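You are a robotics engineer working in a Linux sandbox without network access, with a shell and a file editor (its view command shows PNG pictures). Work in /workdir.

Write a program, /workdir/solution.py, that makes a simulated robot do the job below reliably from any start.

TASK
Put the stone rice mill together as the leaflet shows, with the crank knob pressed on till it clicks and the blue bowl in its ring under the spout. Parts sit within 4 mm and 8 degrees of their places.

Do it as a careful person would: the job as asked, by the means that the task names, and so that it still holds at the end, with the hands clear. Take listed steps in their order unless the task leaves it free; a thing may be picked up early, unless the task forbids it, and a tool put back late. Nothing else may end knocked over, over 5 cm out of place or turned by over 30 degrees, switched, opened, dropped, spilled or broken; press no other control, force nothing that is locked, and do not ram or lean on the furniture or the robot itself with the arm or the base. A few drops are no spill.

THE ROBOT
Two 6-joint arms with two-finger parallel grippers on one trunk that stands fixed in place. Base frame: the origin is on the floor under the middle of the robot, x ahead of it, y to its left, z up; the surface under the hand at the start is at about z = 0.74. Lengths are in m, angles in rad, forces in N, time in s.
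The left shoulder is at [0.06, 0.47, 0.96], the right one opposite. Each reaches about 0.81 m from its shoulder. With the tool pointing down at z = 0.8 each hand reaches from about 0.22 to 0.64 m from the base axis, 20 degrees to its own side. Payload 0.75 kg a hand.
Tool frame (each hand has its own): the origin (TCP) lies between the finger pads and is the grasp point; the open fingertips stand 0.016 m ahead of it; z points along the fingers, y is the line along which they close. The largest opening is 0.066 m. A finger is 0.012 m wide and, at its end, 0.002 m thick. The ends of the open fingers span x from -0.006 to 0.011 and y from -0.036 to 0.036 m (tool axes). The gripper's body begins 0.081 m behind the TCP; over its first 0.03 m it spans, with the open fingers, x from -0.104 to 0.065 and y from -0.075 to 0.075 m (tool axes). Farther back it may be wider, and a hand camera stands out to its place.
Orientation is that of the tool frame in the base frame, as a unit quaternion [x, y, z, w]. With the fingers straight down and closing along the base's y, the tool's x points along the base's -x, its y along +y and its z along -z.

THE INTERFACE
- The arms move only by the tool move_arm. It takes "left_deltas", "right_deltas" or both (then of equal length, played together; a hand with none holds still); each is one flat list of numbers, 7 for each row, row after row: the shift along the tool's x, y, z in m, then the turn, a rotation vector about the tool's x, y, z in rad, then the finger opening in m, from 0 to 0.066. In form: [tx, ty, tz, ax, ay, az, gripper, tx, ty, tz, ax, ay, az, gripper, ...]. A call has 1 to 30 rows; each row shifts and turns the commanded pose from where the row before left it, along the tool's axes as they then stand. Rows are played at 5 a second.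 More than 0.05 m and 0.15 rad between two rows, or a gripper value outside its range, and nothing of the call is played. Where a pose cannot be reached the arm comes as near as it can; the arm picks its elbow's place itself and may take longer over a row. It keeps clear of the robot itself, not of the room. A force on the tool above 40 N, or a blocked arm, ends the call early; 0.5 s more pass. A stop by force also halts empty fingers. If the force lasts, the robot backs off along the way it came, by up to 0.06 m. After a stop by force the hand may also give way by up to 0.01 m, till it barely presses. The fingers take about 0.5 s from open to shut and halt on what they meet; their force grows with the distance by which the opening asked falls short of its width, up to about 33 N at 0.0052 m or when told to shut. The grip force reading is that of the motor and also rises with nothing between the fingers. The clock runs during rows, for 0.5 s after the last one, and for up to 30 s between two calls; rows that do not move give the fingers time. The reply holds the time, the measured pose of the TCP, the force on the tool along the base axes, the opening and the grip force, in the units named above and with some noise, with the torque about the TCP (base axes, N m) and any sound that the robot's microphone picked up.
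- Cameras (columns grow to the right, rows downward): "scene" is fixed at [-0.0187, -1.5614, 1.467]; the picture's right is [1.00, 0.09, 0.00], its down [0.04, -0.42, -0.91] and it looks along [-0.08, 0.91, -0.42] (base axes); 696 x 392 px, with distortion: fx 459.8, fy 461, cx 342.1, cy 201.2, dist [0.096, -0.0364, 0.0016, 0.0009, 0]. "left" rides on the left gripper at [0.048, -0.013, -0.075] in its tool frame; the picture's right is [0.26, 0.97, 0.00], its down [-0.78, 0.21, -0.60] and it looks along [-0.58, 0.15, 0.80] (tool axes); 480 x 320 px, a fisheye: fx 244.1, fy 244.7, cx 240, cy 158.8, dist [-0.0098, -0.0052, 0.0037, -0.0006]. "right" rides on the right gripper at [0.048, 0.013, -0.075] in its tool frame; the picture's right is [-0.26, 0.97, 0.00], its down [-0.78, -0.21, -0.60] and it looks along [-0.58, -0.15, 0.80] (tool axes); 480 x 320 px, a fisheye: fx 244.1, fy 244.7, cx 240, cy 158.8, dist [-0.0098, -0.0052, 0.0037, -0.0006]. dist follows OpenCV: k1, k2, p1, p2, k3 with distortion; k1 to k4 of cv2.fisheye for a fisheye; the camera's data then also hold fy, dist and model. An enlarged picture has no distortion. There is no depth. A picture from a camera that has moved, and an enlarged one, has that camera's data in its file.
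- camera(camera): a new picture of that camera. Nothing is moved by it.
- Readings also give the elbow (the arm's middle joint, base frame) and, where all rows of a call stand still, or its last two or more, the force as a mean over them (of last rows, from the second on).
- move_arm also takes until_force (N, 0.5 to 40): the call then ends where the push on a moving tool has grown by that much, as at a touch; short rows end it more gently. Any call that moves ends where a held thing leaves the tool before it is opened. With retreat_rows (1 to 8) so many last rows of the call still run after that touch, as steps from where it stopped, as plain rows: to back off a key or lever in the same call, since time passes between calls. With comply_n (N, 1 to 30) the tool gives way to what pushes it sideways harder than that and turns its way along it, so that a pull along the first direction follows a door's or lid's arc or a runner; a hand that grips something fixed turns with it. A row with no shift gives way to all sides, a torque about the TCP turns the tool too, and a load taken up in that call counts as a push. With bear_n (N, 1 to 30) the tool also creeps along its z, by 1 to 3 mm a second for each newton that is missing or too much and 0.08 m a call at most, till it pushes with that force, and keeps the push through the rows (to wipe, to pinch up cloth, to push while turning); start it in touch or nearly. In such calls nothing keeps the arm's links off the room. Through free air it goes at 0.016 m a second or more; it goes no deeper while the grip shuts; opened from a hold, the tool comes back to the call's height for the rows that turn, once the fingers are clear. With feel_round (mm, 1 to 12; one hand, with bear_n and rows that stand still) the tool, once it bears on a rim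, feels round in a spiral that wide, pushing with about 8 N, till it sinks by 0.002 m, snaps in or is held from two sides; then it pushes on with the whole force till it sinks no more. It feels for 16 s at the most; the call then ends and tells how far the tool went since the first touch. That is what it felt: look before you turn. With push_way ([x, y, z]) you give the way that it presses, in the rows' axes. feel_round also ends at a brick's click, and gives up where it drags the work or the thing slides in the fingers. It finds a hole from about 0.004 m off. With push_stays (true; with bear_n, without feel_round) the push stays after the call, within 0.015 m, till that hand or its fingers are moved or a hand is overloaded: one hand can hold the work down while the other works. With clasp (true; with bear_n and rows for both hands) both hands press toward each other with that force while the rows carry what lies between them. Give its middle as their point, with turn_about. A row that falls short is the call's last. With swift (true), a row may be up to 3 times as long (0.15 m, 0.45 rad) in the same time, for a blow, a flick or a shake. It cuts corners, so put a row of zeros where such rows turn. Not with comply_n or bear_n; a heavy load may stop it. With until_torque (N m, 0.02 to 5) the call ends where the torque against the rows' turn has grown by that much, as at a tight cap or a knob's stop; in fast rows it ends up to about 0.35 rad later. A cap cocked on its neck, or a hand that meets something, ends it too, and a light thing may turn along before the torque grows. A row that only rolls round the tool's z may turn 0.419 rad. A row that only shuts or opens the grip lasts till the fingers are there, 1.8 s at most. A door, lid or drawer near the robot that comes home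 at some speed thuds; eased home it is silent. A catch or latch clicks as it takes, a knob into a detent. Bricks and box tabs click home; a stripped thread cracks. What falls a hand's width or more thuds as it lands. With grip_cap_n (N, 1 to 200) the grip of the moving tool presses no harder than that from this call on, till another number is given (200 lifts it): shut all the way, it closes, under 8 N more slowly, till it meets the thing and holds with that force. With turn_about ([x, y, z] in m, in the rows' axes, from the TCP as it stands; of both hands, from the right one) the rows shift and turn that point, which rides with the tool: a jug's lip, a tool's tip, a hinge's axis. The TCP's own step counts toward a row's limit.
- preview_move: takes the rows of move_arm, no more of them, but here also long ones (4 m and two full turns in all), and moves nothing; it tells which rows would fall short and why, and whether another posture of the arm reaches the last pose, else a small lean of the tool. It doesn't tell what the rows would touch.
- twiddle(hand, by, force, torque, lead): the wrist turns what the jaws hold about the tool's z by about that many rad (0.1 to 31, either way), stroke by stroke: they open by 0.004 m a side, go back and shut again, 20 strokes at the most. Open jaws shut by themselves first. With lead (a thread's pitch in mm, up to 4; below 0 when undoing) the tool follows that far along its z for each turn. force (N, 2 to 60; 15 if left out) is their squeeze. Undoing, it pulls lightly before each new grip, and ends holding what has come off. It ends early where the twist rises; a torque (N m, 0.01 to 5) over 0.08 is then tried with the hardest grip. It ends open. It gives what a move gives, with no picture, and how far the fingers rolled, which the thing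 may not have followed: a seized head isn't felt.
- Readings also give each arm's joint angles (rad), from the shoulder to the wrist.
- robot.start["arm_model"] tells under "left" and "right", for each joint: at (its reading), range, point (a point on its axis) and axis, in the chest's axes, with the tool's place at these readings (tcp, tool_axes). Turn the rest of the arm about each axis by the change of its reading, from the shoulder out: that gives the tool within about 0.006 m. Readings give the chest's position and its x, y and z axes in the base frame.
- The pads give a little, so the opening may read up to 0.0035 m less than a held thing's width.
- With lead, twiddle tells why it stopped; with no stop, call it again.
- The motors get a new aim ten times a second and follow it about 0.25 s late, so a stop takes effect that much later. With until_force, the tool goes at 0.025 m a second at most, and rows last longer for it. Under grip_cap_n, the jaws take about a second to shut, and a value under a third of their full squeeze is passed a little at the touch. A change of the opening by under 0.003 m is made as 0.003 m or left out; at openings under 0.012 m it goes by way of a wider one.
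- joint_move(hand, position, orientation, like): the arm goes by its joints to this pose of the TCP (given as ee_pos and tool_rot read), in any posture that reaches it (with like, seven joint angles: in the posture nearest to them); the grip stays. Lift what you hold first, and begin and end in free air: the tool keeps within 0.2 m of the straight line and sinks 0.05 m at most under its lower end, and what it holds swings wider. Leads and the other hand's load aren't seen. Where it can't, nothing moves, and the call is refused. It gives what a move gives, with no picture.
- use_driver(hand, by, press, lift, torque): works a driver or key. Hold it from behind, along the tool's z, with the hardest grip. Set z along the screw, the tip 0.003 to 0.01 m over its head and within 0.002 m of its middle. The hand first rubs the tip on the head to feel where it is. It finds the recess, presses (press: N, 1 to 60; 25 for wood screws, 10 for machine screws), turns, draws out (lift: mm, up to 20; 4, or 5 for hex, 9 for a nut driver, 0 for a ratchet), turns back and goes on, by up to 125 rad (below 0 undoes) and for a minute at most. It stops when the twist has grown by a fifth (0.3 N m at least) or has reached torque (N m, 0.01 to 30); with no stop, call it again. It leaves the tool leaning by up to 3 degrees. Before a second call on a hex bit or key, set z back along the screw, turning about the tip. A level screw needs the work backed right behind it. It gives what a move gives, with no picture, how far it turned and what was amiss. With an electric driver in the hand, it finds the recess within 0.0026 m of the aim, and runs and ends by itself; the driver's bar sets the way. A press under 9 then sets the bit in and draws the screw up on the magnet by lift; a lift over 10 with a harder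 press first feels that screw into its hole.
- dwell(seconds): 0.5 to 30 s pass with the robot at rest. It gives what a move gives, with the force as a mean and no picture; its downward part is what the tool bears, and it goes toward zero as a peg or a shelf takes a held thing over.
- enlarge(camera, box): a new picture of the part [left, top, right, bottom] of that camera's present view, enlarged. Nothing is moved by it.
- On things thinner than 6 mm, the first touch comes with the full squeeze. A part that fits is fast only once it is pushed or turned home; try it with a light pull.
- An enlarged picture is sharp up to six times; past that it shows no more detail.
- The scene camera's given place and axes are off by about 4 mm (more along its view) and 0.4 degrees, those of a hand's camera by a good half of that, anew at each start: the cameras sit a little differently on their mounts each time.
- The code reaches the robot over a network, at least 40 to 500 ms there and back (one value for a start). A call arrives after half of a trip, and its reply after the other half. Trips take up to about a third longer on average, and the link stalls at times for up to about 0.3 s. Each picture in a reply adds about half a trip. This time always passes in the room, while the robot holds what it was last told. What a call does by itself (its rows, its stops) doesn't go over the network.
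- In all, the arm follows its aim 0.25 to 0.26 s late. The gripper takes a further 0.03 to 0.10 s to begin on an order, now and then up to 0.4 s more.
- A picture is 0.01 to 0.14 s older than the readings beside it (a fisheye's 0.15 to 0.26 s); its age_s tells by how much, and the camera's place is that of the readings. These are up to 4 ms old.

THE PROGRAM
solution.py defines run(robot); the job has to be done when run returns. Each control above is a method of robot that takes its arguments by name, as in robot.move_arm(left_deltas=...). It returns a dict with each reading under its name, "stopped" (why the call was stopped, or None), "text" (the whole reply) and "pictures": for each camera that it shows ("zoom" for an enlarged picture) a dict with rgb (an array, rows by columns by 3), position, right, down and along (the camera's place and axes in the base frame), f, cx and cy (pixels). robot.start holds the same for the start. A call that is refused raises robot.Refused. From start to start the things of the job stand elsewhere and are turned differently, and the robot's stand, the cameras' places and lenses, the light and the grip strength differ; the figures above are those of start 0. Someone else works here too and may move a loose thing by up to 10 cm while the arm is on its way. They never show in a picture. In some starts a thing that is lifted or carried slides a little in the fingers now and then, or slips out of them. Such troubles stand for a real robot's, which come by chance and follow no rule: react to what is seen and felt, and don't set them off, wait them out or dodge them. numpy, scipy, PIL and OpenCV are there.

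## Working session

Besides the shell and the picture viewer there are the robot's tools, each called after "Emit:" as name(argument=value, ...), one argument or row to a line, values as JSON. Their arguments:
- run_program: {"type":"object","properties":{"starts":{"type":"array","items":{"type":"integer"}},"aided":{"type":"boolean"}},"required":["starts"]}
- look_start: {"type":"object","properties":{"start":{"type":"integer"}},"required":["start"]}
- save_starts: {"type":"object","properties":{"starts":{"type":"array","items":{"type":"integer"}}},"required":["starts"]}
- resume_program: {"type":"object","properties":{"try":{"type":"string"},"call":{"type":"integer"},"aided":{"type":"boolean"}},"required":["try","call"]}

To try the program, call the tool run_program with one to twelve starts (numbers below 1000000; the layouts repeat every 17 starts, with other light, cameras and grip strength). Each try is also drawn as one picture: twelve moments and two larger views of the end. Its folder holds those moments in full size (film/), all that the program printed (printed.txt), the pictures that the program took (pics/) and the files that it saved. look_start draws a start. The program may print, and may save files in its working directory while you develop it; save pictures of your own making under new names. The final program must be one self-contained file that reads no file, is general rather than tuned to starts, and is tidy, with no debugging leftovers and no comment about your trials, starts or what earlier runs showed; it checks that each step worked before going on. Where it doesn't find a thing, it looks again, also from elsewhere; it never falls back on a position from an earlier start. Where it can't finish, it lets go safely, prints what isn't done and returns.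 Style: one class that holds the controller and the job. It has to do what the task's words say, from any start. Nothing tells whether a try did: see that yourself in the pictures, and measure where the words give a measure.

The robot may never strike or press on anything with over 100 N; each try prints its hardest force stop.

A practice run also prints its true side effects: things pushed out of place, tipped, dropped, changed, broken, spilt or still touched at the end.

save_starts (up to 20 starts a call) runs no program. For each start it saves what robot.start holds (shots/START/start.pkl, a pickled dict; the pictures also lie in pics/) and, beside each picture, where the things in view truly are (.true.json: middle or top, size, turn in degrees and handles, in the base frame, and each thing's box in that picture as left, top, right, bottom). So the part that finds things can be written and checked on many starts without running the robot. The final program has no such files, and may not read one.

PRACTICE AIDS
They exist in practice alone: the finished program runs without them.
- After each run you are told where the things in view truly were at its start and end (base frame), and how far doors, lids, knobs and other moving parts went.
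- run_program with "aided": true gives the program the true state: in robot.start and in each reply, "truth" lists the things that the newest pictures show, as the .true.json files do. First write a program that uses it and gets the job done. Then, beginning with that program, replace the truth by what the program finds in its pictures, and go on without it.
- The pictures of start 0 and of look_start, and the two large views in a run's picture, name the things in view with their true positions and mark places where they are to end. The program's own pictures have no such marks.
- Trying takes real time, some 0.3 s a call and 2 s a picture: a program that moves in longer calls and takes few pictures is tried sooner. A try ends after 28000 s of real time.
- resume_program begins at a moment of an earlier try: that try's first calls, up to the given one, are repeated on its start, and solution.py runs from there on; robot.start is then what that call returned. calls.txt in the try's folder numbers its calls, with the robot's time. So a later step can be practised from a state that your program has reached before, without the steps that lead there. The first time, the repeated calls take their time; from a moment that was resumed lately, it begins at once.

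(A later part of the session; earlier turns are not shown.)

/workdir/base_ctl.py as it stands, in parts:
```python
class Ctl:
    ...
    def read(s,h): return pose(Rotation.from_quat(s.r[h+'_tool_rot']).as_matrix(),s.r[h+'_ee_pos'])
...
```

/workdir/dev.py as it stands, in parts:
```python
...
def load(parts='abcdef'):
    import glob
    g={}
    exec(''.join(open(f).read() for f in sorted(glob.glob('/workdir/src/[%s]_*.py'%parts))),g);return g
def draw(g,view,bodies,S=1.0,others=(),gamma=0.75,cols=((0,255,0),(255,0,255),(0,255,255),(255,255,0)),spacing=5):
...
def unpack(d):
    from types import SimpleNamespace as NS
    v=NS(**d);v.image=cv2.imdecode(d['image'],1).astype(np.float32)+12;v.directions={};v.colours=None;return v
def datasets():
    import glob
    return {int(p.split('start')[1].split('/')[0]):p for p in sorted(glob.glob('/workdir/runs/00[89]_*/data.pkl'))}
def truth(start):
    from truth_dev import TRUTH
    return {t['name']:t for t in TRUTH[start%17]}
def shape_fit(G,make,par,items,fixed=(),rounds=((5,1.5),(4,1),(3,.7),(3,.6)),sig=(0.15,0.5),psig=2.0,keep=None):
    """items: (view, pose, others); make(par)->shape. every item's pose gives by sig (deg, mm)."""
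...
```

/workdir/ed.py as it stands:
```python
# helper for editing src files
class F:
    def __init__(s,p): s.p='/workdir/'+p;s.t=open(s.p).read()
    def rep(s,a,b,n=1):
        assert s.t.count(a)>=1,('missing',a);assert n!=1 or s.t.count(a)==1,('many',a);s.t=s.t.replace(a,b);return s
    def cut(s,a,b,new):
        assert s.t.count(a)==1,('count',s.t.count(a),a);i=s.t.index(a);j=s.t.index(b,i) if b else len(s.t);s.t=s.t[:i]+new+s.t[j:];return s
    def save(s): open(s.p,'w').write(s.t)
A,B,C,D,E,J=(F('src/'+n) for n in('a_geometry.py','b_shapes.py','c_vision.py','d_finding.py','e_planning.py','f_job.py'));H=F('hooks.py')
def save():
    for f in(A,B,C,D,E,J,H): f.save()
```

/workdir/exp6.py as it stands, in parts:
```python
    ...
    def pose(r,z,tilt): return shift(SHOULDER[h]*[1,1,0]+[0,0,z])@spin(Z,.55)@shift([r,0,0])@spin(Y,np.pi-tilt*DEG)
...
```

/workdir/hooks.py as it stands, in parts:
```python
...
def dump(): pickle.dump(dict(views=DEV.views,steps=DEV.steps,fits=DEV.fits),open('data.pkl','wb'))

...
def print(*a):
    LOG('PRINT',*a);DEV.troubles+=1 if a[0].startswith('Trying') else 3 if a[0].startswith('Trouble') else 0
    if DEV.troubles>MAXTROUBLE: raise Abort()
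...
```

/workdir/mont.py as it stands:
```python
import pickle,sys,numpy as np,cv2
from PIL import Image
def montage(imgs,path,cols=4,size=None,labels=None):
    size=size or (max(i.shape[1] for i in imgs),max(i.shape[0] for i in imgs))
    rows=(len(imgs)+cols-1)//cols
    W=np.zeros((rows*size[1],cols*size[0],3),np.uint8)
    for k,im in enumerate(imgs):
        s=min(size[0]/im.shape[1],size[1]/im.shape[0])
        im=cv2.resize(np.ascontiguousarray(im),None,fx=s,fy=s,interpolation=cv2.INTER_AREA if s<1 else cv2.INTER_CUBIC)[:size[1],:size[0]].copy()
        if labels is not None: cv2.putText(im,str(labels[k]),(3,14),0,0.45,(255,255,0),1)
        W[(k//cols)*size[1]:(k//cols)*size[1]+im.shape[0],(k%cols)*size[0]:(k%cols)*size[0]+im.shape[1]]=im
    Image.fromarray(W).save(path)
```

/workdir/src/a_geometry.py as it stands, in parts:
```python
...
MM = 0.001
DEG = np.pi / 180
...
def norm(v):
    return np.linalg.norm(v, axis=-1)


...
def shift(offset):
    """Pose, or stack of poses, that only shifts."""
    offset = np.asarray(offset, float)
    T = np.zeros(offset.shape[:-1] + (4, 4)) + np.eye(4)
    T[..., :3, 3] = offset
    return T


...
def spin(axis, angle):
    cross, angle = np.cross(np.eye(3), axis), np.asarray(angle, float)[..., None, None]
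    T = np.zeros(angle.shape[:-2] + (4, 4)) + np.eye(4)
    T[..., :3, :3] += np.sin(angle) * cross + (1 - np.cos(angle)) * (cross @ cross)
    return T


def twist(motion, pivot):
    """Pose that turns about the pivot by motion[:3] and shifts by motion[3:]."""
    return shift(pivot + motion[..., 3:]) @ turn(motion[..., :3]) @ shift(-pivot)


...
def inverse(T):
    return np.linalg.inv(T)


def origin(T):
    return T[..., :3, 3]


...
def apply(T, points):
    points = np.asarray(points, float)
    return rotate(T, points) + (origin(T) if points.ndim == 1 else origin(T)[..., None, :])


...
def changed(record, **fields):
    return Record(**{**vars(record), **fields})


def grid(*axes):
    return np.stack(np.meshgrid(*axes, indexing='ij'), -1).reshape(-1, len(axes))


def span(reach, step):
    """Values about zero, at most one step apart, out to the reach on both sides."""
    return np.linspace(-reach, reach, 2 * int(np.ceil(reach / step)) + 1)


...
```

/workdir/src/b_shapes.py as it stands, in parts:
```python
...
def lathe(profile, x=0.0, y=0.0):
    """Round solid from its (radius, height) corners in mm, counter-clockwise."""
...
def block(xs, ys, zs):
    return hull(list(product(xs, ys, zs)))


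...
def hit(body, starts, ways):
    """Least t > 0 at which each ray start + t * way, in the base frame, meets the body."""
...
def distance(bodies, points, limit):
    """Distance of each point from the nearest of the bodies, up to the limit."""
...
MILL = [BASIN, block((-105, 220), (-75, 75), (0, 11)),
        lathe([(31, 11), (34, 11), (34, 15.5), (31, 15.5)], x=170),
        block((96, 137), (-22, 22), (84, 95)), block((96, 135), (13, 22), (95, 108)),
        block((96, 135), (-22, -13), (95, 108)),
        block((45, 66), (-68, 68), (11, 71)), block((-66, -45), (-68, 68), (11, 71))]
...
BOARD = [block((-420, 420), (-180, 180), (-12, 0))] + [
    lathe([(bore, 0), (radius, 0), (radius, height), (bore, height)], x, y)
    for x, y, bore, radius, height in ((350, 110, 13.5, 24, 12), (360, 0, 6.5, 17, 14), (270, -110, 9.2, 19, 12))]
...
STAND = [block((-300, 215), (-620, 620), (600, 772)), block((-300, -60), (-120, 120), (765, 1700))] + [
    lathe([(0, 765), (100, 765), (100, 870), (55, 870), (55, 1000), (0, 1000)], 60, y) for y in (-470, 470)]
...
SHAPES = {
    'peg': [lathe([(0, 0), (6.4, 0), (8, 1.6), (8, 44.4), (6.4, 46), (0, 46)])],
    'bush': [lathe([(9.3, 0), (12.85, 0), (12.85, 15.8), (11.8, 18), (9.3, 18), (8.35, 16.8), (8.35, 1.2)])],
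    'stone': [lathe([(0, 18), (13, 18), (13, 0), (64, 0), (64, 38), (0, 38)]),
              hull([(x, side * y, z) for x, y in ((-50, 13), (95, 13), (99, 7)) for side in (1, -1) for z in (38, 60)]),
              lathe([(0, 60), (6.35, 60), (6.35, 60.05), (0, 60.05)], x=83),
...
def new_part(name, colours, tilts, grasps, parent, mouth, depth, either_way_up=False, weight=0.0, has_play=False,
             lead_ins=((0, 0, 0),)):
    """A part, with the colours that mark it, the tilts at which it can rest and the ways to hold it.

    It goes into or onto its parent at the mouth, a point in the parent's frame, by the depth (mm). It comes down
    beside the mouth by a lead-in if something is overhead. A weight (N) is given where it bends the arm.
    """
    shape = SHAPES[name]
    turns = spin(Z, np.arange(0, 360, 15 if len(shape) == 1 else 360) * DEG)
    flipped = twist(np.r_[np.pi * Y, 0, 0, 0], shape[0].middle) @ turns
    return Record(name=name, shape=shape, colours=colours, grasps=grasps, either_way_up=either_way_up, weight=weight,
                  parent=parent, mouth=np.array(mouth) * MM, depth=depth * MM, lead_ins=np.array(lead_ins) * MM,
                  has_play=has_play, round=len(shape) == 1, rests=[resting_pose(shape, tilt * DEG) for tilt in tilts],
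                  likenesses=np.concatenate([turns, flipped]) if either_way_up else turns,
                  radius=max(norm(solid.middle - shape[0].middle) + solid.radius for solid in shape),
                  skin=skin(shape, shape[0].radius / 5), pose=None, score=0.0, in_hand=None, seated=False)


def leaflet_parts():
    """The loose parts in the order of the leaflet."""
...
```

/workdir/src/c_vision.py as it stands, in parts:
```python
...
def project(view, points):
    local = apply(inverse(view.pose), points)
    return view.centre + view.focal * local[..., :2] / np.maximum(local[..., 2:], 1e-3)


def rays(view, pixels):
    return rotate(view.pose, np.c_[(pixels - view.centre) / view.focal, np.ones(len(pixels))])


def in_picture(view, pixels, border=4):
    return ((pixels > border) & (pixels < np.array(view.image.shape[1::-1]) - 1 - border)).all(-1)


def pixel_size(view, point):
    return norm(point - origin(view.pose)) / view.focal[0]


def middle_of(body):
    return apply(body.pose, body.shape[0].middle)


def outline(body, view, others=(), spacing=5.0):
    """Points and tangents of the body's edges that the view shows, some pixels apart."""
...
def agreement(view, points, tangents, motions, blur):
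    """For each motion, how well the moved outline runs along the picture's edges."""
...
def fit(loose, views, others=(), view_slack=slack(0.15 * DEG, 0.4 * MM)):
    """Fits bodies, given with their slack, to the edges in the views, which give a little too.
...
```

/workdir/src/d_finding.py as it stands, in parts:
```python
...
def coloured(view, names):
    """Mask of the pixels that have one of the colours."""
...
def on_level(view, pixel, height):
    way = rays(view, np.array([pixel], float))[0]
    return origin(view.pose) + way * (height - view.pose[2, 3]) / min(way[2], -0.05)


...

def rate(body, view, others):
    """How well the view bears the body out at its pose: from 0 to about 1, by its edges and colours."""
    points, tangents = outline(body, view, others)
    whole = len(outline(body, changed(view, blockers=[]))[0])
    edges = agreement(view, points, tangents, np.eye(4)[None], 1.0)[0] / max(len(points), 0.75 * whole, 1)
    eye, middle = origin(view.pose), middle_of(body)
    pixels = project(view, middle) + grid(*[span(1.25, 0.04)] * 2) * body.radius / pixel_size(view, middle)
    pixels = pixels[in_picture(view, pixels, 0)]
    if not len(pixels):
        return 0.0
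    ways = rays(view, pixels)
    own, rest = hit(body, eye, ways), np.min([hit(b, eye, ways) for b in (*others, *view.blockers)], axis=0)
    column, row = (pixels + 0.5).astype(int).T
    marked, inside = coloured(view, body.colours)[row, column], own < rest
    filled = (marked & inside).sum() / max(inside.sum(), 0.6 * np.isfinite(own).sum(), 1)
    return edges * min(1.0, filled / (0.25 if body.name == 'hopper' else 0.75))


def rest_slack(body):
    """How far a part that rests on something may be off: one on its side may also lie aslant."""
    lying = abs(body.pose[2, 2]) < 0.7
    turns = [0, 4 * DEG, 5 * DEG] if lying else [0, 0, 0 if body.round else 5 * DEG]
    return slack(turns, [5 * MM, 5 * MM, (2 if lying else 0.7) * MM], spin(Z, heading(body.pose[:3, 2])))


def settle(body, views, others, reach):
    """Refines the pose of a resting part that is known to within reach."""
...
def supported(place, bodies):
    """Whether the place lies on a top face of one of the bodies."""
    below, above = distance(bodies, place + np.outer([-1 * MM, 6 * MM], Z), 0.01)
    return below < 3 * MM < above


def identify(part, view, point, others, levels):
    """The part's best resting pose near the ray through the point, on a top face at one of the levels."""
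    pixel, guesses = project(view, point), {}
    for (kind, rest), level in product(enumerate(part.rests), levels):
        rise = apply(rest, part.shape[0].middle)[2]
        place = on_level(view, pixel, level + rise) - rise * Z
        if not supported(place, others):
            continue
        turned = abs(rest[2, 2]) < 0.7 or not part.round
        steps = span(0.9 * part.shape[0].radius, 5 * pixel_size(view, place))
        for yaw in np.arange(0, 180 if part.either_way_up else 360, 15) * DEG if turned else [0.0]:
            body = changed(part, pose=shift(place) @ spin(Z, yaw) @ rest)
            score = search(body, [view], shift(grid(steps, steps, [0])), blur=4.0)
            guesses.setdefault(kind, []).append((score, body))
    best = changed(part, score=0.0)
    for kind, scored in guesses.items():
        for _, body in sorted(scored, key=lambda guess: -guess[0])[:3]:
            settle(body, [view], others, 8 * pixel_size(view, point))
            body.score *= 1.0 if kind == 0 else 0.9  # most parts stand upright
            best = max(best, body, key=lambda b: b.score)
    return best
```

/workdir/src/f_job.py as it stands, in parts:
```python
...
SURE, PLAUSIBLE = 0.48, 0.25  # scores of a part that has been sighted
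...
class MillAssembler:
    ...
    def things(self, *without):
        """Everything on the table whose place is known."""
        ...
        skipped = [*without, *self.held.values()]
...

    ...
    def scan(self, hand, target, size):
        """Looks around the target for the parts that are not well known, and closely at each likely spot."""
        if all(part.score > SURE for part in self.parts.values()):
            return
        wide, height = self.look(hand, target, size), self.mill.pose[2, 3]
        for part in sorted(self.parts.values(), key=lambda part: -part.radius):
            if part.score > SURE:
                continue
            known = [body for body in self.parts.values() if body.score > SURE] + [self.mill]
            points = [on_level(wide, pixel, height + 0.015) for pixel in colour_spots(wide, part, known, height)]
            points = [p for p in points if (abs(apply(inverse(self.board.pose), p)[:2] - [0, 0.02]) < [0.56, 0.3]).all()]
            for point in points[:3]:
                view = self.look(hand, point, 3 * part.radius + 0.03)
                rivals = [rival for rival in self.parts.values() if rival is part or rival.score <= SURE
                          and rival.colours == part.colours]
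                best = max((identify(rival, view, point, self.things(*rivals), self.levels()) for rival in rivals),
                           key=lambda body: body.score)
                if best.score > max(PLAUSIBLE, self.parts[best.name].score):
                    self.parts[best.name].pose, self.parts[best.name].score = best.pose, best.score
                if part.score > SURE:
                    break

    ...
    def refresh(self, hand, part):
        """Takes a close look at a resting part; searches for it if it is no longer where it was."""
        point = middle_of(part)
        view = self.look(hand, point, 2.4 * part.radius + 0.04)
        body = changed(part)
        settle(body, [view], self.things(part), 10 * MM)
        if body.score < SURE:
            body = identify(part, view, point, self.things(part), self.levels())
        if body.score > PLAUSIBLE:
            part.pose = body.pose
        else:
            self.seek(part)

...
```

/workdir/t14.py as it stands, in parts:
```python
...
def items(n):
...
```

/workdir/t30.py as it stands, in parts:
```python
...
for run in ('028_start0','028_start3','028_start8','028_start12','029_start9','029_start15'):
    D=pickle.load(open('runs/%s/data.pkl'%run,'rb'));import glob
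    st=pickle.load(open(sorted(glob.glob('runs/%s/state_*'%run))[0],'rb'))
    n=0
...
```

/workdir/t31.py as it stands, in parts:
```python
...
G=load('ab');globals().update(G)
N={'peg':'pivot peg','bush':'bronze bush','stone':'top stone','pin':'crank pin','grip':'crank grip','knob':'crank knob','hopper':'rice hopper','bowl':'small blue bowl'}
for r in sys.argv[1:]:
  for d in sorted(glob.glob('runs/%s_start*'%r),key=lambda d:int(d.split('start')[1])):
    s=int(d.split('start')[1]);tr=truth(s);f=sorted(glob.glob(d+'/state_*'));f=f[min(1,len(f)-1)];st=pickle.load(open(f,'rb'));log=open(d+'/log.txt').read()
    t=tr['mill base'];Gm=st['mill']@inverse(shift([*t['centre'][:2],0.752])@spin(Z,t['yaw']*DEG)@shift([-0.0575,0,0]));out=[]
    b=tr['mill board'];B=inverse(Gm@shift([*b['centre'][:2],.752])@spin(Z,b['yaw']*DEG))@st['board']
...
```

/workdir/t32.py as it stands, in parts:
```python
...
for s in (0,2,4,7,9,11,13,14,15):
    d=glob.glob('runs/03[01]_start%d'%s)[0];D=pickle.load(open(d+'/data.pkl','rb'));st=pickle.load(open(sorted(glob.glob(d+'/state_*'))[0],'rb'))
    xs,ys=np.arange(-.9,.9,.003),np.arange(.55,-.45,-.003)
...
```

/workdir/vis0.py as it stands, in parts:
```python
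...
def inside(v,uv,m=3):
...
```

View /tmp/a.png

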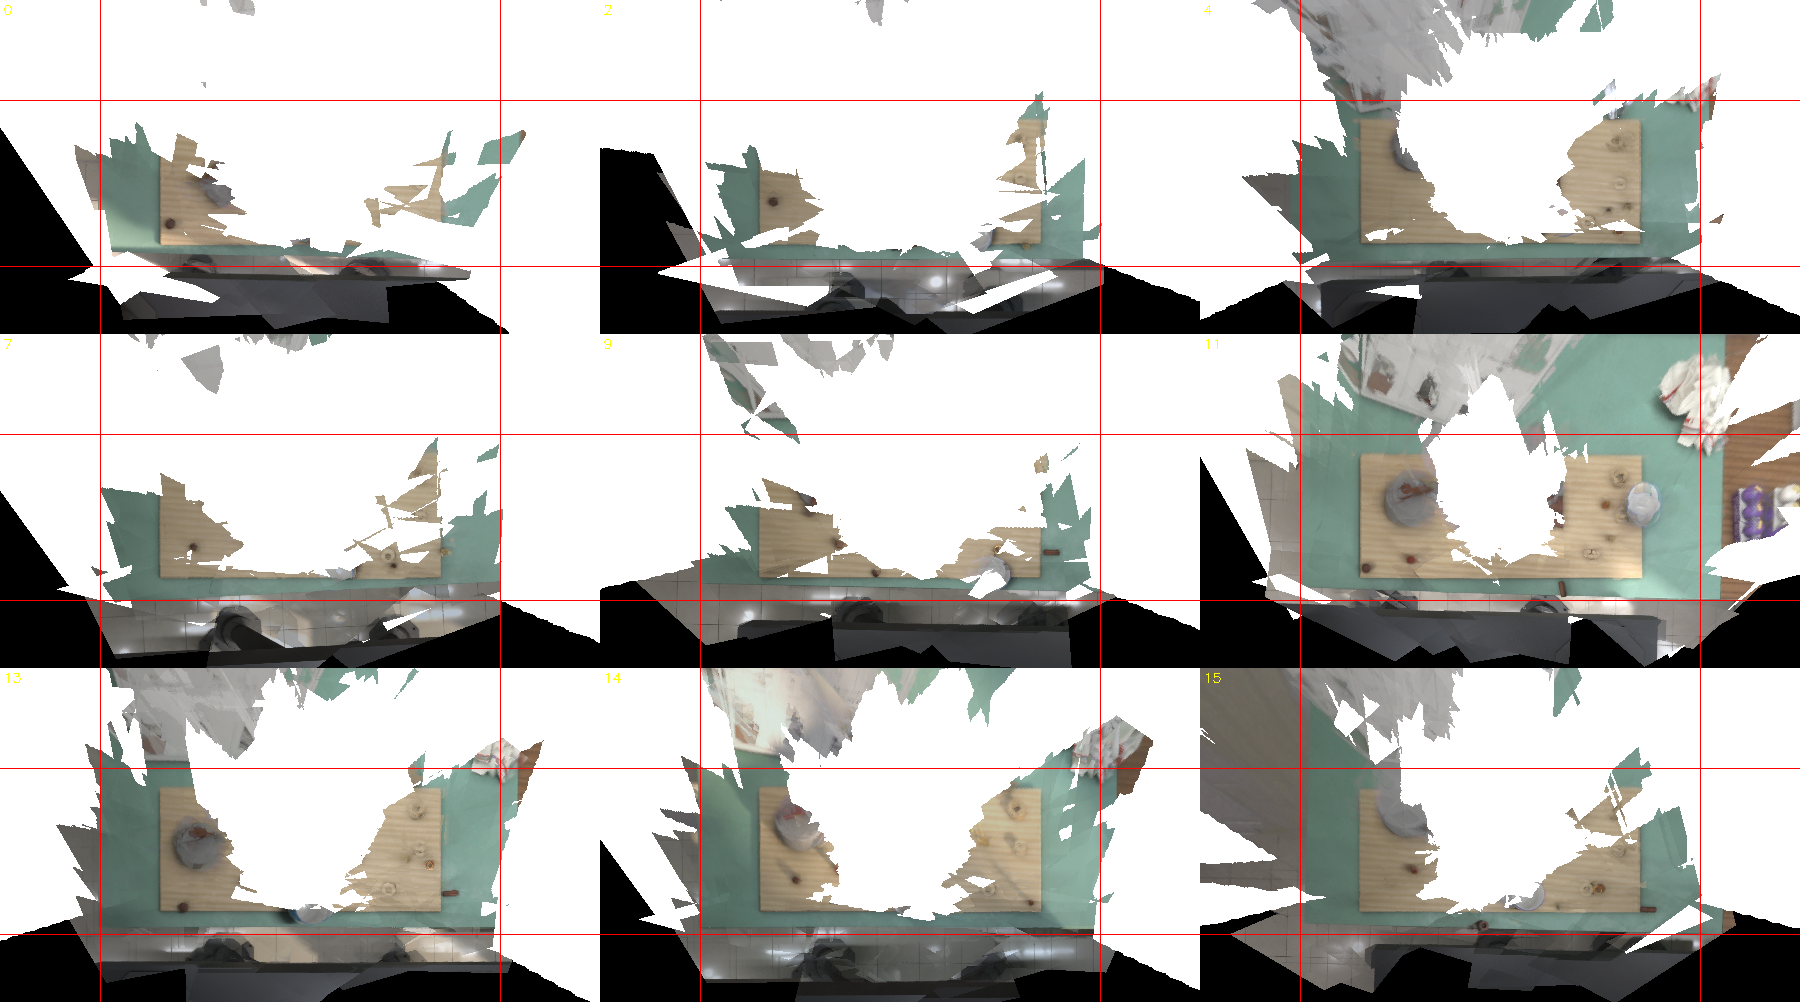

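```bash
cd /workdir && export OMP_NUM_THREADS=1 && nproc && cat > t33.py <<'EOF'
# labelled set of logged identify/review results -> features
from dev import *
import glob,re
from multiprocessing import Pool
G=load('abcde');globals().update(G)
N={'peg':'pivot peg','bush':'bronze bush','stone':'top stone','pin':'crank pin','grip':'crank grip','knob':'crank knob','hopper':'rice hopper','bowl':'small blue bowl'}
parts={p.name:p for p in leaflet_parts()}
def one(d):
    s=int(d.split('start')[1]);tr=truth(s);D=pickle.load(open(d+'/data.pkl','rb'));V={v['call']:v for v in D['views']};st=pickle.load(open(sorted(glob.glob(d+'/state_*'))[-1],'rb'))
    t=tr['mill base'];Gm=st['mill']@inverse(shift([*t['centre'][:2],0.752])@spin(Z,t['yaw']*DEG)@shift([-0.0575,0,0]));out=[]
    fixed=[Record(shape=MILL,pose=st['mill']),Record(shape=BOARD,pose=st['board'])]
    for i,(bodies,calls) in enumerate(D['fits']):
        b=changed(parts[bodies[0].name],pose=bodies[0].pose);v=unpack(V[calls[0]]);T=inverse(Gm)@b.pose;n=b.name
        c=apply(T,[.0175,0,.03] if n=='stone' else b.shape[0].middle);e=norm(c-tr[N[n]]['centre'])*1e3;tilt=np.arccos(np.clip(T[2,2],-1,1))/DEG;tt=tr[N[n]]['tilt']
        if n in('peg','grip'): tilt=min(tilt,180-tilt);tt=min(tt,180-tt)
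        points,tangents=outline(b,v,fixed);whole=len(outline(b,changed(v,blockers=[]))[0])
        if len(points)<3: continue
        old=rate(b,v,fixed);px=project(v,points)
        cells=np.unique((px/5).round(),axis=0,return_index=True)[1];W=len(np.unique((project(v,outline(b,changed(v,blockers=[]))[0])/5).round(),axis=0))
        ded=agreement(v,points[cells],tangents[cells],np.eye(4)[None],1.0)[0]/max(len(cells),.75*W,1)
        edges=agreement(v,points,tangents,np.eye(4)[None],1.0)[0]/max(len(points),.75*whole,1)
        eye,middle=origin(v.pose),middle_of(b);pixels=project(v,middle)+grid(*[span(1.25,.04)]*2)*b.radius/pixel_size(v,middle);pixels=pixels[in_picture(v,pixels,0)]
        if not len(pixels): continue
        ways=rays(v,pixels);own=hit(b,eye,ways);rest=np.min([hit(x,eye,ways) for x in(fixed[0],*v.blockers)],axis=0);col,row=(pixels+.5).astype(int).T
        marked=coloured(v,b.colours)[row,col];out_=~np.isfinite(own)&~np.isfinite(rest);inside=own<rest
        ground=coloured(v,['mat','board'])[row,col]
        out.append(dict(s=s,i=i,n=n,ok=e<14 and abs(tilt-tt)<15,e=e,old=old,edges=edges,ded=ded,fill=marked[inside].mean() if inside.any() else 0,spill=marked[out_].sum()/max(1,out_.sum()),ground=ground[out_].sum()/max(1,out_.sum()),y=apply(inverse(st['board']),middle)[1],tilt=tilt,vis=len(points)/whole,dist=norm(middle-eye)))
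    return out
R=sum(Pool(4).map(one,sorted(glob.glob('runs/03[01]_start*'))),[]);pickle.dump(R,open('/tmp/R.pkl','wb'))
EOF
python3 t33.py; python3 - <<'EOF'
import pickle,numpy as np
R=pickle.load(open('/tmp/R.pkl','rb'))
f=lambda r:'%2d#%-2d %s e%3.0f t%3.0f old %.2f edg %.2f ded %.2f fill %.2f spill %.2f ground %.2f y %.2f vis %.2f d %.2f'%(r['s'],r['i'],r['n'],r['e'],r['tilt'],r['old'],r['edges'],r['ded'],r['fill'],r['spill'],r['ground'],r['y'],r['vis'],r['dist'])
print('false');[print(f(r)) for r in sorted(R,key=lambda r:-r['old']) if not r['ok'] and r['old']>.3 and r['y']>-.245]
for n in ('peg','bush','stone','pin','grip','knob','hopper','bowl'):
    T=[r for r in R if r['ok'] and r['n']==n];print(n,len(T),*['%s %s'%(k,np.percentile([r[k] for r in T],[5,50,95]).round(2)) for k in('old','edges','ded','fill','spill','ground')])
EOF
```

```text
1
false
12#25 bush e  2 t180 old 0.70 edg 0.70 ded 0.70 fill 0.97 spill 0.10 ground 0.90 y -0.11 vis 1.00 d 0.52
14#34 hopper e 16 t  0 old 0.69 edg 0.69 ded 0.70 fill 0.50 spill 0.01 ground 0.99 y 0.19 vis 0.92 d 0.62
12#17 bush e  1 t180 old 0.61 edg 0.61 ded 0.61 fill 0.96 spill 0.02 ground 0.98 y -0.11 vis 1.00 d 0.38
 4#2  knob e  2 t180 old 0.50 edg 0.51 ded 0.53 fill 0.93 spill 0.00 ground 1.00 y -0.15 vis 0.48 d 0.44
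 4#4  knob e  2 t180 old 0.49 edg 0.52 ded 0.53 fill 0.92 spill 0.00 ground 1.00 y -0.15 vis 0.48 d 0.44
 6#15 hopper e393 t 78 old 0.49 edg 0.49 ded 0.28 fill 0.74 spill 0.06 ground 0.90 y -0.14 vis 0.69 d 0.40
14#30 hopper e 15 t  0 old 0.47 edg 0.47 ded 0.46 fill 0.48 spill 0.01 ground 0.99 y 0.19 vis 0.52 d 0.42
 9#13 hopper e673 t 76 old 0.46 edg 0.46 ded 0.38 fill 0.97 spill 0.81 ground 0.19 y -0.24 vis 1.00 d 0.33
 1#8  hopper e 15 t  0 old 0.45 edg 0.45 ded 0.44 fill 0.63 spill 0.02 ground 0.98 y 0.17 vis 0.93 d 0.38
14#13 hopper e535 t 78 old 0.43 edg 0.43 ded 0.33 fill 0.29 spill 0.48 ground 0.52 y -0.22 vis 0.69 d 0.33
14#5  hopper e640 t 78 old 0.43 edg 0.43 ded 0.32 fill 0.25 spill 0.42 ground 0.57 y -0.21 vis 0.77 d 0.35
 9#5  hopper e500 t 77 old 0.42 edg 0.42 ded 0.39 fill 0.50 spill 0.92 ground 0.08 y -0.21 vis 0.81 d 0.41
 2#4  hopper e505 t 78 old 0.42 edg 0.44 ded 0.35 fill 0.24 spill 0.50 ground 0.50 y -0.22 vis 0.86 d 0.38
12#30 hopper e603 t 75 old 0.42 edg 0.42 ded 0.39 fill 0.37 spill 0.26 ground 0.74 y -0.21 vis 0.85 d 0.35
12#40 hopper e413 t 77 old 0.41 edg 0.41 ded 0.38 fill 0.65 spill 0.47 ground 0.49 y -0.23 vis 1.00 d 0.32
 6#14 hopper e517 t 80 old 0.41 edg 0.41 ded 0.34 fill 0.43 spill 0.58 ground 0.42 y -0.21 vis 0.67 d 0.34
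 6#5  hopper e606 t 80 old 0.40 edg 0.40 ded 0.32 fill 0.43 spill 0.57 ground 0.42 y -0.21 vis 0.78 d 0.35
 8#21 hopper e363 t 80 old 0.40 edg 0.40 ded 0.28 fill 0.27 spill 0.43 ground 0.56 y -0.21 vis 0.76 d 0.32
13#4  hopper e538 t 73 old 0.40 edg 0.40 ded 0.34 fill 0.25 spill 0.03 ground 0.93 y -0.19 vis 0.77 d 0.44
 4#12 hopper e 38 t 72 old 0.39 edg 0.39 ded 0.33 fill 0.42 spill 0.14 ground 0.86 y 0.23 vis 1.00 d 0.42
 5#17 hopper e282 t 82 old 0.39 edg 0.39 ded 0.25 fill 0.25 spill 0.40 ground 0.58 y -0.21 vis 0.75 d 0.33
13#5  hopper e667 t 79 old 0.38 edg 0.38 ded 0.30 fill 0.25 spill 0.40 ground 0.60 y -0.21 vis 0.77 d 0.35
15#5  peg e510 t  0 old 0.37 edg 0.37 ded 0.38 fill 0.82 spill 0.11 ground 0.55 y -0.22 vis 1.00 d 0.32
12#20 hopper e399 t 72 old 0.37 edg 0.37 ded 0.30 fill 0.26 spill 0.55 ground 0.42 y -0.22 vis 0.90 d 0.34
 9#6  hopper e624 t 80 old 0.36 edg 0.36 ded 0.29 fill 0.54 spill 0.65 ground 0.35 y -0.21 vis 0.77 d 0.33
 5#5  hopper e611 t 77 old 0.36 edg 0.36 ded 0.32 fill 0.48 spill 0.27 ground 0.73 y -0.21 vis 1.00 d 0.35
 6#24 hopper e416 t 76 old 0.36 edg 0.36 ded 0.32 fill 0.51 spill 0.23 ground 0.77 y -0.21 vis 1.00 d 0.32
12#35 hopper e399 t 72 old 0.36 edg 0.36 ded 0.27 fill 0.28 spill 0.55 ground 0.42 y -0.22 vis 0.97 d 0.34
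12#36 hopper e399 t 76 old 0.35 edg 0.35 ded 0.30 fill 0.63 spill 0.31 ground 0.66 y -0.23 vis 1.00 d 0.32
 5#18 hopper e306 t 80 old 0.34 edg 0.35 ded 0.24 fill 0.24 spill 0.41 ground 0.59 y -0.21 vis 0.77 d 0.35
11#4  bowl e 25 t  0 old 0.34 edg 0.34 ded 0.36 fill 0.92 spill 0.10 ground 0.84 y 0.02 vis 0.88 d 0.73
 8#14 hopper e336 t 76 old 0.34 edg 0.34 ded 0.32 fill 0.63 spill 0.07 ground 0.86 y -0.14 vis 0.45 d 0.48
 2#12 hopper e653 t 77 old 0.34 edg 0.35 ded 0.29 fill 0.24 spill 0.41 ground 0.59 y -0.22 vis 0.80 d 0.34
14#19 hopper e 75 t 74 old 0.33 edg 0.33 ded 0.34 fill 0.74 spill 0.05 ground 0.94 y 0.25 vis 1.00 d 0.43
 5#4  hopper e898 t 72 old 0.33 edg 0.33 ded 0.21 fill 0.87 spill 0.22 ground 0.78 y -0.24 vis 1.00 d 0.35
 2#19 hopper e 78 t 76 old 0.33 edg 0.33 ded 0.34 fill 0.68 spill 0.01 ground 0.99 y 0.22 vis 0.85 d 0.55
12#41 hopper e440 t 78 old 0.33 edg 0.38 ded 0.25 fill 0.21 spill 0.43 ground 0.57 y -0.22 vis 0.76 d 0.33
12#28 hopper e 66 t 73 old 0.33 edg 0.33 ded 0.31 fill 0.72 spill 0.04 ground 0.96 y 0.23 vis 1.00 d 0.41
 6#4  hopper e524 t 74 old 0.32 edg 0.32 ded 0.27 fill 0.37 spill 0.74 ground 0.26 y -0.22 vis 0.87 d 0.42
10#1  peg e723 t  0 old 0.31 edg 0.31 ded 0.29 fill 0.93 spill 0.09 ground 0.90 y -0.17 vis 1.00 d 0.32
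13#11 hopper e532 t 71 old 0.30 edg 0.30 ded 0.28 fill 0.78 spill 0.25 ground 0.72 y -0.18 vis 0.89 d 0.33
12#39 hopper e389 t 77 old 0.30 edg 0.35 ded 0.27 fill 0.21 spill 0.36 ground 0.64 y -0.22 vis 0.78 d 0.33
peg 31 old [0.64 0.77 0.86] edges [0.67 0.77 0.86] ded [0.68 0.79 0.87] fill [0.81 0.88 0.95] spill [0. 0. 0.] ground [0.97 1.   1.  ]
bush 29 old [0.61 0.75 0.88] edges [0.61 0.75 0.88] ded [0.61 0.76 0.88] fill [0.73 0.93 0.98] spill [0.   0.02 0.09] ground [0.86 0.97 0.99]
stone 26 old [0.65 0.75 0.81] edges [0.68 0.75 0.81] ded [0.68 0.76 0.81] fill [0.76 0.95 0.97] spill [0.01 0.16 0.28] ground [0.71 0.83 0.98]
pin 29 old [0.59 0.67 0.73] edges [0.59 0.67 0.73] ded [0.59 0.68 0.74] fill [0.94 0.97 0.99] spill [0.   0.   0.04] ground [0.89 0.99 1.  ]
grip 28 old [0.53 0.82 0.89] edges [0.53 0.82 0.89] ded [0.53 0.81 0.9 ] fill [0.78 0.93 0.96] spill [0.   0.   0.01] ground [0.92 0.98 0.99]
knob 31 old [0.67 0.8  0.86] edges [0.67 0.8  0.86] ded [0.66 0.8  0.86] fill [0.89 0.96 0.98] spill [0.   0.   0.01] ground [0.96 0.99 1.  ]
hopper 33 old [0.25 0.58 0.85] edges [0.25 0.58 0.85] ded [0.25 0.58 0.83] fill [0.44 0.59 0.7 ] spill [0.   0.   0.02] ground [0.98 1.   1.  ]
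bowl 33 old [0.32 0.83 0.91] edges [0.42 0.83 0.91] ded [0.41 0.82 0.92] fill [0.95 0.98 1.  ] spill [0.01 0.03 0.06] ground [0.91 0.97 0.99]
```

```bash
cd /workdir && export OMP_NUM_THREADS=1 && cat > /tmp/e.py <<'EOF'
from ed import *
D.cut('def rate(','def rest_slack','''def rate(body, view, others):
    """How well the view bears the body out at its pose, from 0 to about 1.

    Its outline should run along edges, and its colours should fill the outline and end there.
    """
    points, tangents = outline(body, view, others)
    cells, whole = (np.unique((project(view, line) / 5).round(), axis=0, return_index=True)[1]
                    for line in (points, outline(body, changed(view, blockers=[]))[0]))
    edges = agreement(view, points[cells], tangents[cells], np.eye(4)[None], 1.0)[0] / max(len(cells), 0.75 * len(whole), 1)
    eye, middle = origin(view.pose), middle_of(body)
    pixels = project(view, middle) + grid(*[span(1.25, 0.04)] * 2) * body.radius / pixel_size(view, middle)
    pixels = pixels[in_picture(view, pixels, 0)]
    if not len(pixels):
        return 0.0
    ways = rays(view, pixels)
    own, rest = hit(body, eye, ways), np.min([hit(b, eye, ways) for b in (*others, *view.blockers)], axis=0)
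    column, row = (pixels + 0.5).astype(int).T
    marked, inside = coloured(view, body.colours)[row, column], own < rest
    around = np.isinf(own) & (eye[2] + np.minimum(rest, 9) * ways[:, 2] < apply(body.pose, body.skin)[:, 2].min() + 3 * MM)
    filled = (marked & inside).sum() / max(inside.sum(), 0.6 * np.isfinite(own).sum(), 1)
    spilt = (marked & around).sum() / max(around.sum(), 0.5 * np.isinf(own).sum(), 1)
    return edges * min(1.0, filled / (0.42 if body.name == 'hopper' else 0.75)) * np.clip(1.15 - spilt, 0.5, 1.0)


''')
D.rep("        if not supported(place, others):\n            continue\n","        if not any(supported(place + aside, others) for aside in part.radius * np.array([0 * X, X, -X, Y, -Y])):\n            continue\n")
D.rep("""            body.score *= 1.0 if kind == 0 else 0.9  # most parts stand upright
""","""            rests = abs(distance(others, apply(body.pose, part.skin), 0.01).min()) < 5 * MM
            body.score *= (1.0 if rests else 0.5) * (1.0 if kind == 0 else 0.9)  # most parts stand upright
""")
D.rep("guesses.setdefault(kind, []).append((score, body))","guesses.setdefault((kind, level), []).append((score, body))")
D.rep("    for kind, scored in guesses.items():","    for (kind, _), scored in guesses.items():")
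J.rep("[:2] - [0, 0.02]) < [0.56, 0.3]","[:2] - [0, 0.04]) < [0.56, 0.28]")
save()
EOF
cp /tmp/e.py e1.py; python3 e1.py; cat > t34.py <<'EOF'
from dev import *
import glob,re
G=load('abcde');globals().update(G);parts={p.name:p for p in leaflet_parts()};ims=[];L=[]
for d in sorted(glob.glob('runs/02[0589]_start*'))+['runs/031_start12','runs/030_start5']:
    try: D=pickle.load(open(d+'/data.pkl','rb'));log=open(d+'/log.txt').read()
    except: continue
    V={v['call']:v for v in D['views']}
    for i in re.findall(r'(?:refresh|review)#(\d+) bush',log)[:2]:
        bodies,calls=D['fits'][int(i)];v=unpack(V[calls[0]]);p=parts['bush'];out=[]
        for flip in(0,np.pi):
            b=changed(p,pose=bodies[0].pose@twist(np.r_[flip*Y,0,0,0],p.shape[0].middle))
            settle(b,[v],[],3*MM);fit([(b,rest_slack(b))],[v]);out+=[rate(b,v,[]),b.match]
            if len(ims)<16 and norm(origin(v.pose)-middle_of(b))<.2: ims.append(draw(G,v,[b],S=1.3,spacing=8,gamma=.6));L.append(d[5:])
        print(d[5:],i,'d %.2f tilt %.0f'%(norm(origin(v.pose)-middle_of(b)),np.arccos(bodies[0].pose[2,2].clip(-1,1))/DEG),np.array(out))
montage(ims,'/tmp/a.png',4,(440,440),L)
EOF
python3 t34.py
```

```text
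028_start0 1 d 0.43 tilt 0 [0.69 0.82 0.64 0.74]
028_start0 11 d 0.43 tilt 0 [0.7  0.83 0.64 0.75]
028_start12 1 d 0.52 tilt 0 [0.75 0.85 0.68 0.78]
028_start12 10 d 0.52 tilt 0 [0.76 0.87 0.7  0.76]
028_start3 0 d 0.42 tilt 0 [0.81 0.85 0.69 0.81]
028_start3 10 d 0.42 tilt 0 [0.83 0.83 0.74 0.79]
028_start8 1 d 0.47 tilt 0 [0.64 0.86 0.6  0.75]
028_start8 12 d 0.47 tilt 0 [0.71 0.88 0.63 0.75]
029_start0 1 d 0.43 tilt 0 [0.69 0.84 0.62 0.72]
029_start0 11 d 0.43 tilt 0 [0.69 0.83 0.64 0.74]
029_start15 1 d 0.54 tilt 0 [0.48 0.78 0.46 0.79]
029_start15 9 d 0.54 tilt 0 [0.41 0.84 0.41 0.83]
029_start3 0 d 0.42 tilt 0 [0.79 0.84 0.7  0.8 ]
029_start3 10 d 0.43 tilt 0 [0.83 0.84 0.66 0.82]
029_start9 24 d 0.13 tilt 0 [0.8  0.88 0.4  0.76]
029_start9 26 d 0.58 tilt 0 [0.74 0.82 0.49 0.79]
031_start12 25 d 0.52 tilt 180 [0.69 0.79 0.77 0.85]
030_start5 23 d 0.45 tilt 89 [0.85 0.87 0.84 0.9 ]
```

View /tmp/a.png

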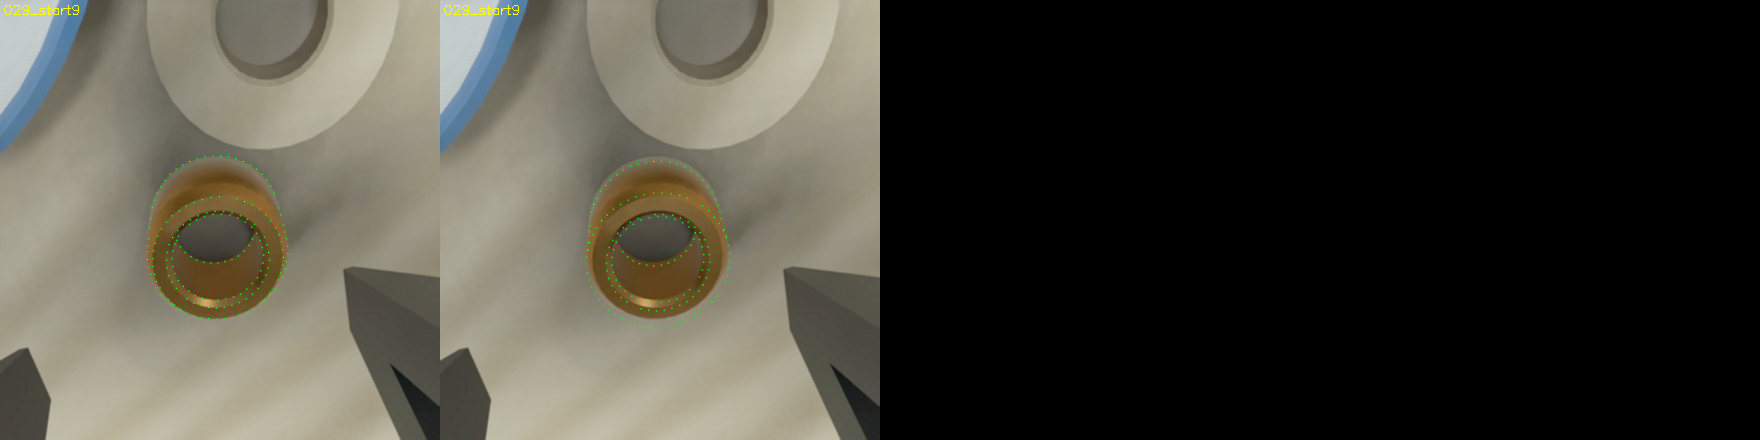

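```bash
cd /workdir && export OMP_NUM_THREADS=1 && cat > e1.py <<'EOF'
from ed import *
J.rep('''        body = changed(part)
        settle(body, [view], self.things(part), 10 * MM)
        if body.score < SURE:
''','''        bodies = [changed(part, pose=part.pose @ flip) for flip in part.look_alikes]
        for body in bodies:
            settle(body, [view], self.things(part), 10 * MM)
        body = max(bodies, key=lambda body: body.score)
        if body.score < SURE:
''')
B.rep('''    flipped = twist(np.r_[np.pi * Y, 0, 0, 0], shape[0].middle) @ turns
''','''    flipped = twist(np.r_[np.pi * Y, 0, 0, 0], shape[0].middle) @ turns
    look_alikes = [turns[0], flipped[0]] if name in ('bush', 'knob') else [turns[0]]  # from afar
''')
B.rep("if either_way_up else turns,\n","if either_way_up else turns, look_alikes=look_alikes,\n")
save()
EOF
python3 e1.py; cat > t35.py <<'EOF'
# re-run identify on logged views
from dev import *
import glob,re,time
G=load('abcde');globals().update(G);parts={p.name:p for p in leaflet_parts()}
for run,ids in (('031_start14',(5,13,19,30,34)),('031_start12',(23,30,40,28)),('030_start6',(15,14,24)),('031_start11',(14,21,4,8)),('030_start4',(2,12,14,15)),('030_start1',(8,)),('030_start7',(3,47)),('031_start13',(4,26)),('031_start9',(13,5)),('031_start15',(5,10))):
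    D=pickle.load(open('runs/%s/data.pkl'%run,'rb'));V={v['call']:v for v in D['views']};st=pickle.load(open(sorted(glob.glob('runs/%s/state_*'%run))[-1],'rb'))
    for i in ids:
        bodies,calls=D['fits'][i];v=unpack(V[calls[0]]);p=changed(parts[bodies[0].name],pose=bodies[0].pose)
        oth=[Record(shape=[block((150,1000),(-1000,1000),(-40,0))],pose=st['table']),Record(shape=STAND,pose=np.eye(4)),Record(shape=MILL,pose=st['mill']),Record(shape=BOARD,pose=st['board'])]+[changed(parts[n],pose=q['pose']) for n,q in st['parts'].items() if n not in(p.name,'hopper')]
        t=time.time();b=_=identify(p,v,on_level(v,np.array([240,240.]),st['mill'][2,3]+.015),oth,st['mill'][2,3]+np.array([-12,0,11,98,112,150])*MM)
        print(run,i,p.name,'%.2f'%b.score,middle_of(b)*1e3,'t%.0f'%(np.arccos(b.pose[2,2].clip(-1,1))/DEG),'| fin',middle_of(changed(p,pose=st['parts'][p.name]['pose']))*1e3,'%.1fs'%(time.time()-t))
EOF
python3 t35.py
```

```text
031_start14 5 hopper 0.14 [304.89 172.42 763.86] t76 | fin [ 734.51 -296.37  775.  ] 0.9s
031_start14 13 hopper 0.14 [253.9   36.12 763.9 ] t72 | fin [ 734.51 -296.37  775.  ] 0.9s
031_start14 19 hopper 0.65 [ 725.85 -291.86  786.59] t0 | fin [ 734.51 -296.37  775.  ] 4.0s
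031_start14 30 hopper 0.52 [ 735.52 -296.93  774.76] t0 | fin [ 734.51 -296.37  775.  ] 1.9s
031_start14 34 hopper 0.63 [ 735.05 -289.23  775.02] t0 | fin [ 734.51 -296.37  775.  ] 2.5s
031_start12 23 hopper 0.55 [ 687.42 -343.83  773.86] t0 | fin [ 235.55 -413.56  761.17] 3.5s
031_start12 30 hopper 0.10 [240.99 119.68 761.87] t77 | fin [ 235.55 -413.56  761.17] 0.6s
031_start12 40 hopper 0.23 [ 278.72 -245.49  760.49] t76 | fin [ 235.55 -413.56  761.17] 2.6s
031_start12 28 hopper 0.51 [ 680.16 -344.82  784.37] t0 | fin [ 235.55 -413.56  761.17] 4.2s
030_start6 15 hopper 0.28 [348.78 -12.94 784.95] t69 | fin [ 695.1  -184.48  774.93] 2.2s
030_start6 14 hopper 0.06 [215.1   92.63 760.93] t73 | fin [ 695.1  -184.48  774.93] 1.0s
030_start6 24 hopper 0.20 [ 288.67 -264.48  762.43] t76 | fin [ 695.1  -184.48  774.93] 2.7s
031_start11 14 hopper 0.43 [ 655.47 -281.72  770.84] t0 | fin [ 655.24 -284.52  771.68] 2.4s
031_start11 21 hopper 0.19 [ 703.69 -333.51  760.05] t75 | fin [ 655.24 -284.52  771.68] 3.1s
031_start11 4 bowl 0.42 [ 467.19 -582.16  772.1 ] t0 | fin [ 469.67 -577.55  770.25] 0.3s
031_start11 8 bowl 0.40 [ 470.94 -578.18  770.87] t0 | fin [ 469.67 -577.55  770.25] 0.4s
030_start4 2 knob 0.00 [288.18  92.52 764.3 ] t0 | fin [310.09 110.46 764.21] 0.7s
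030_start4 12 hopper 0.29 [ 682.91 -274.76  763.11] t72 | fin [ 665.76 -242.06  763.92] 2.5s
030_start4 14 hopper 0.47 [ 663.07 -251.22  762.58] t69 | fin [ 665.76 -242.06  763.92] 1.9s
030_start4 15 hopper 0.61 [ 665.93 -242.04  763.81] t72 | fin [ 665.76 -242.06  763.92] 1.8s
030_start1 8 hopper 0.75 [ 607.62 -323.83  785.7 ] t0 | fin [ 606.73 -324.19  785.57] 4.4s
030_start7 3 hopper 0.16 [212.19  85.21 761.6 ] t73 | fin [257.76  92.83 761.85] 1.0sTraceback (most recent call last):
  File "/workdir/t35.py", line 8, in <module>
    bodies,calls=D['fits'][i];v=unpack(V[calls[0]]);p=changed(parts[bodies[0].name],pose=bodies[0].pose)
                 ~~~~~~~~~^^^
IndexError: list index out of range
```

```bash
cd /workdir && export OMP_NUM_THREADS=1 && cat > t36.py <<'EOF'
from dev import *
import glob
G=load('abcde');globals().update(G)
items=[]
for run in ('029_start0','029_start3','029_start9','029_start15'):
    D=pickle.load(open('runs/%s/data.pkl'%run,'rb'));V={v['call']:v for v in D['views']};n=0
    for bodies,calls in D['fits']:
        if bodies[0].name=='hopper' and n<9 and (len(bodies)>1 or norm(origin(V[calls[0]]['pose'])-origin(bodies[0].pose))<.22):
            for c in calls:
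                v=unpack(V[c])
                if norm(origin(v.pose)-origin(bodies[0].pose))<.33:
                    oth=[Record(shape=SHAPES.get(b.name,MILL),pose=b.pose) for b in bodies[1:]]
                    items.append((v,bodies[0].pose,oth));n+=1
print(len(items))
make=lambda p:[lathe([(p['ri'],0),(p['r1'],0),(p['r1'],p['a']),(p['r2'],p['a']),(p['R'],p['b']),(p['R'],p['L']),(p['Ri'],p['L']),(p['Ri'],p['b']),(p['r3'],p['c']),(p['ri'],p['c']-.5)])]
par,poses=shape_fit(G,make,dict(ri=11.5,r1=12.4,a=16,r2=17.1,R=29.1,b=56,L=66,Ri=28,r3=16,c=17),items,sig=(.5,.5),rounds=((6,2),(5,1.5),(4,1),(3,.7),(3,.6)))
ims=[draw(G,v,[Record(shape=make(par),pose=T)],S=1.3,spacing=9,gamma=.6,others=o) for (v,_,o),T in list(zip(items,poses))[::max(1,len(items)//12)][:12]]
montage(ims,'/tmp/a.png',4,(450,450))
EOF
python3 t36.py
```

```text
34
fit 0.74 ri=11.26(0.06) r1=12.70(0.02) a=15.71(1.92) r2=17.16(0.57) R=29.04(0.02) b=55.45(0.07) L=65.74(0.04) Ri=28.02(0.02) r3=17.27(2.00) c=13.69(0.17)
```

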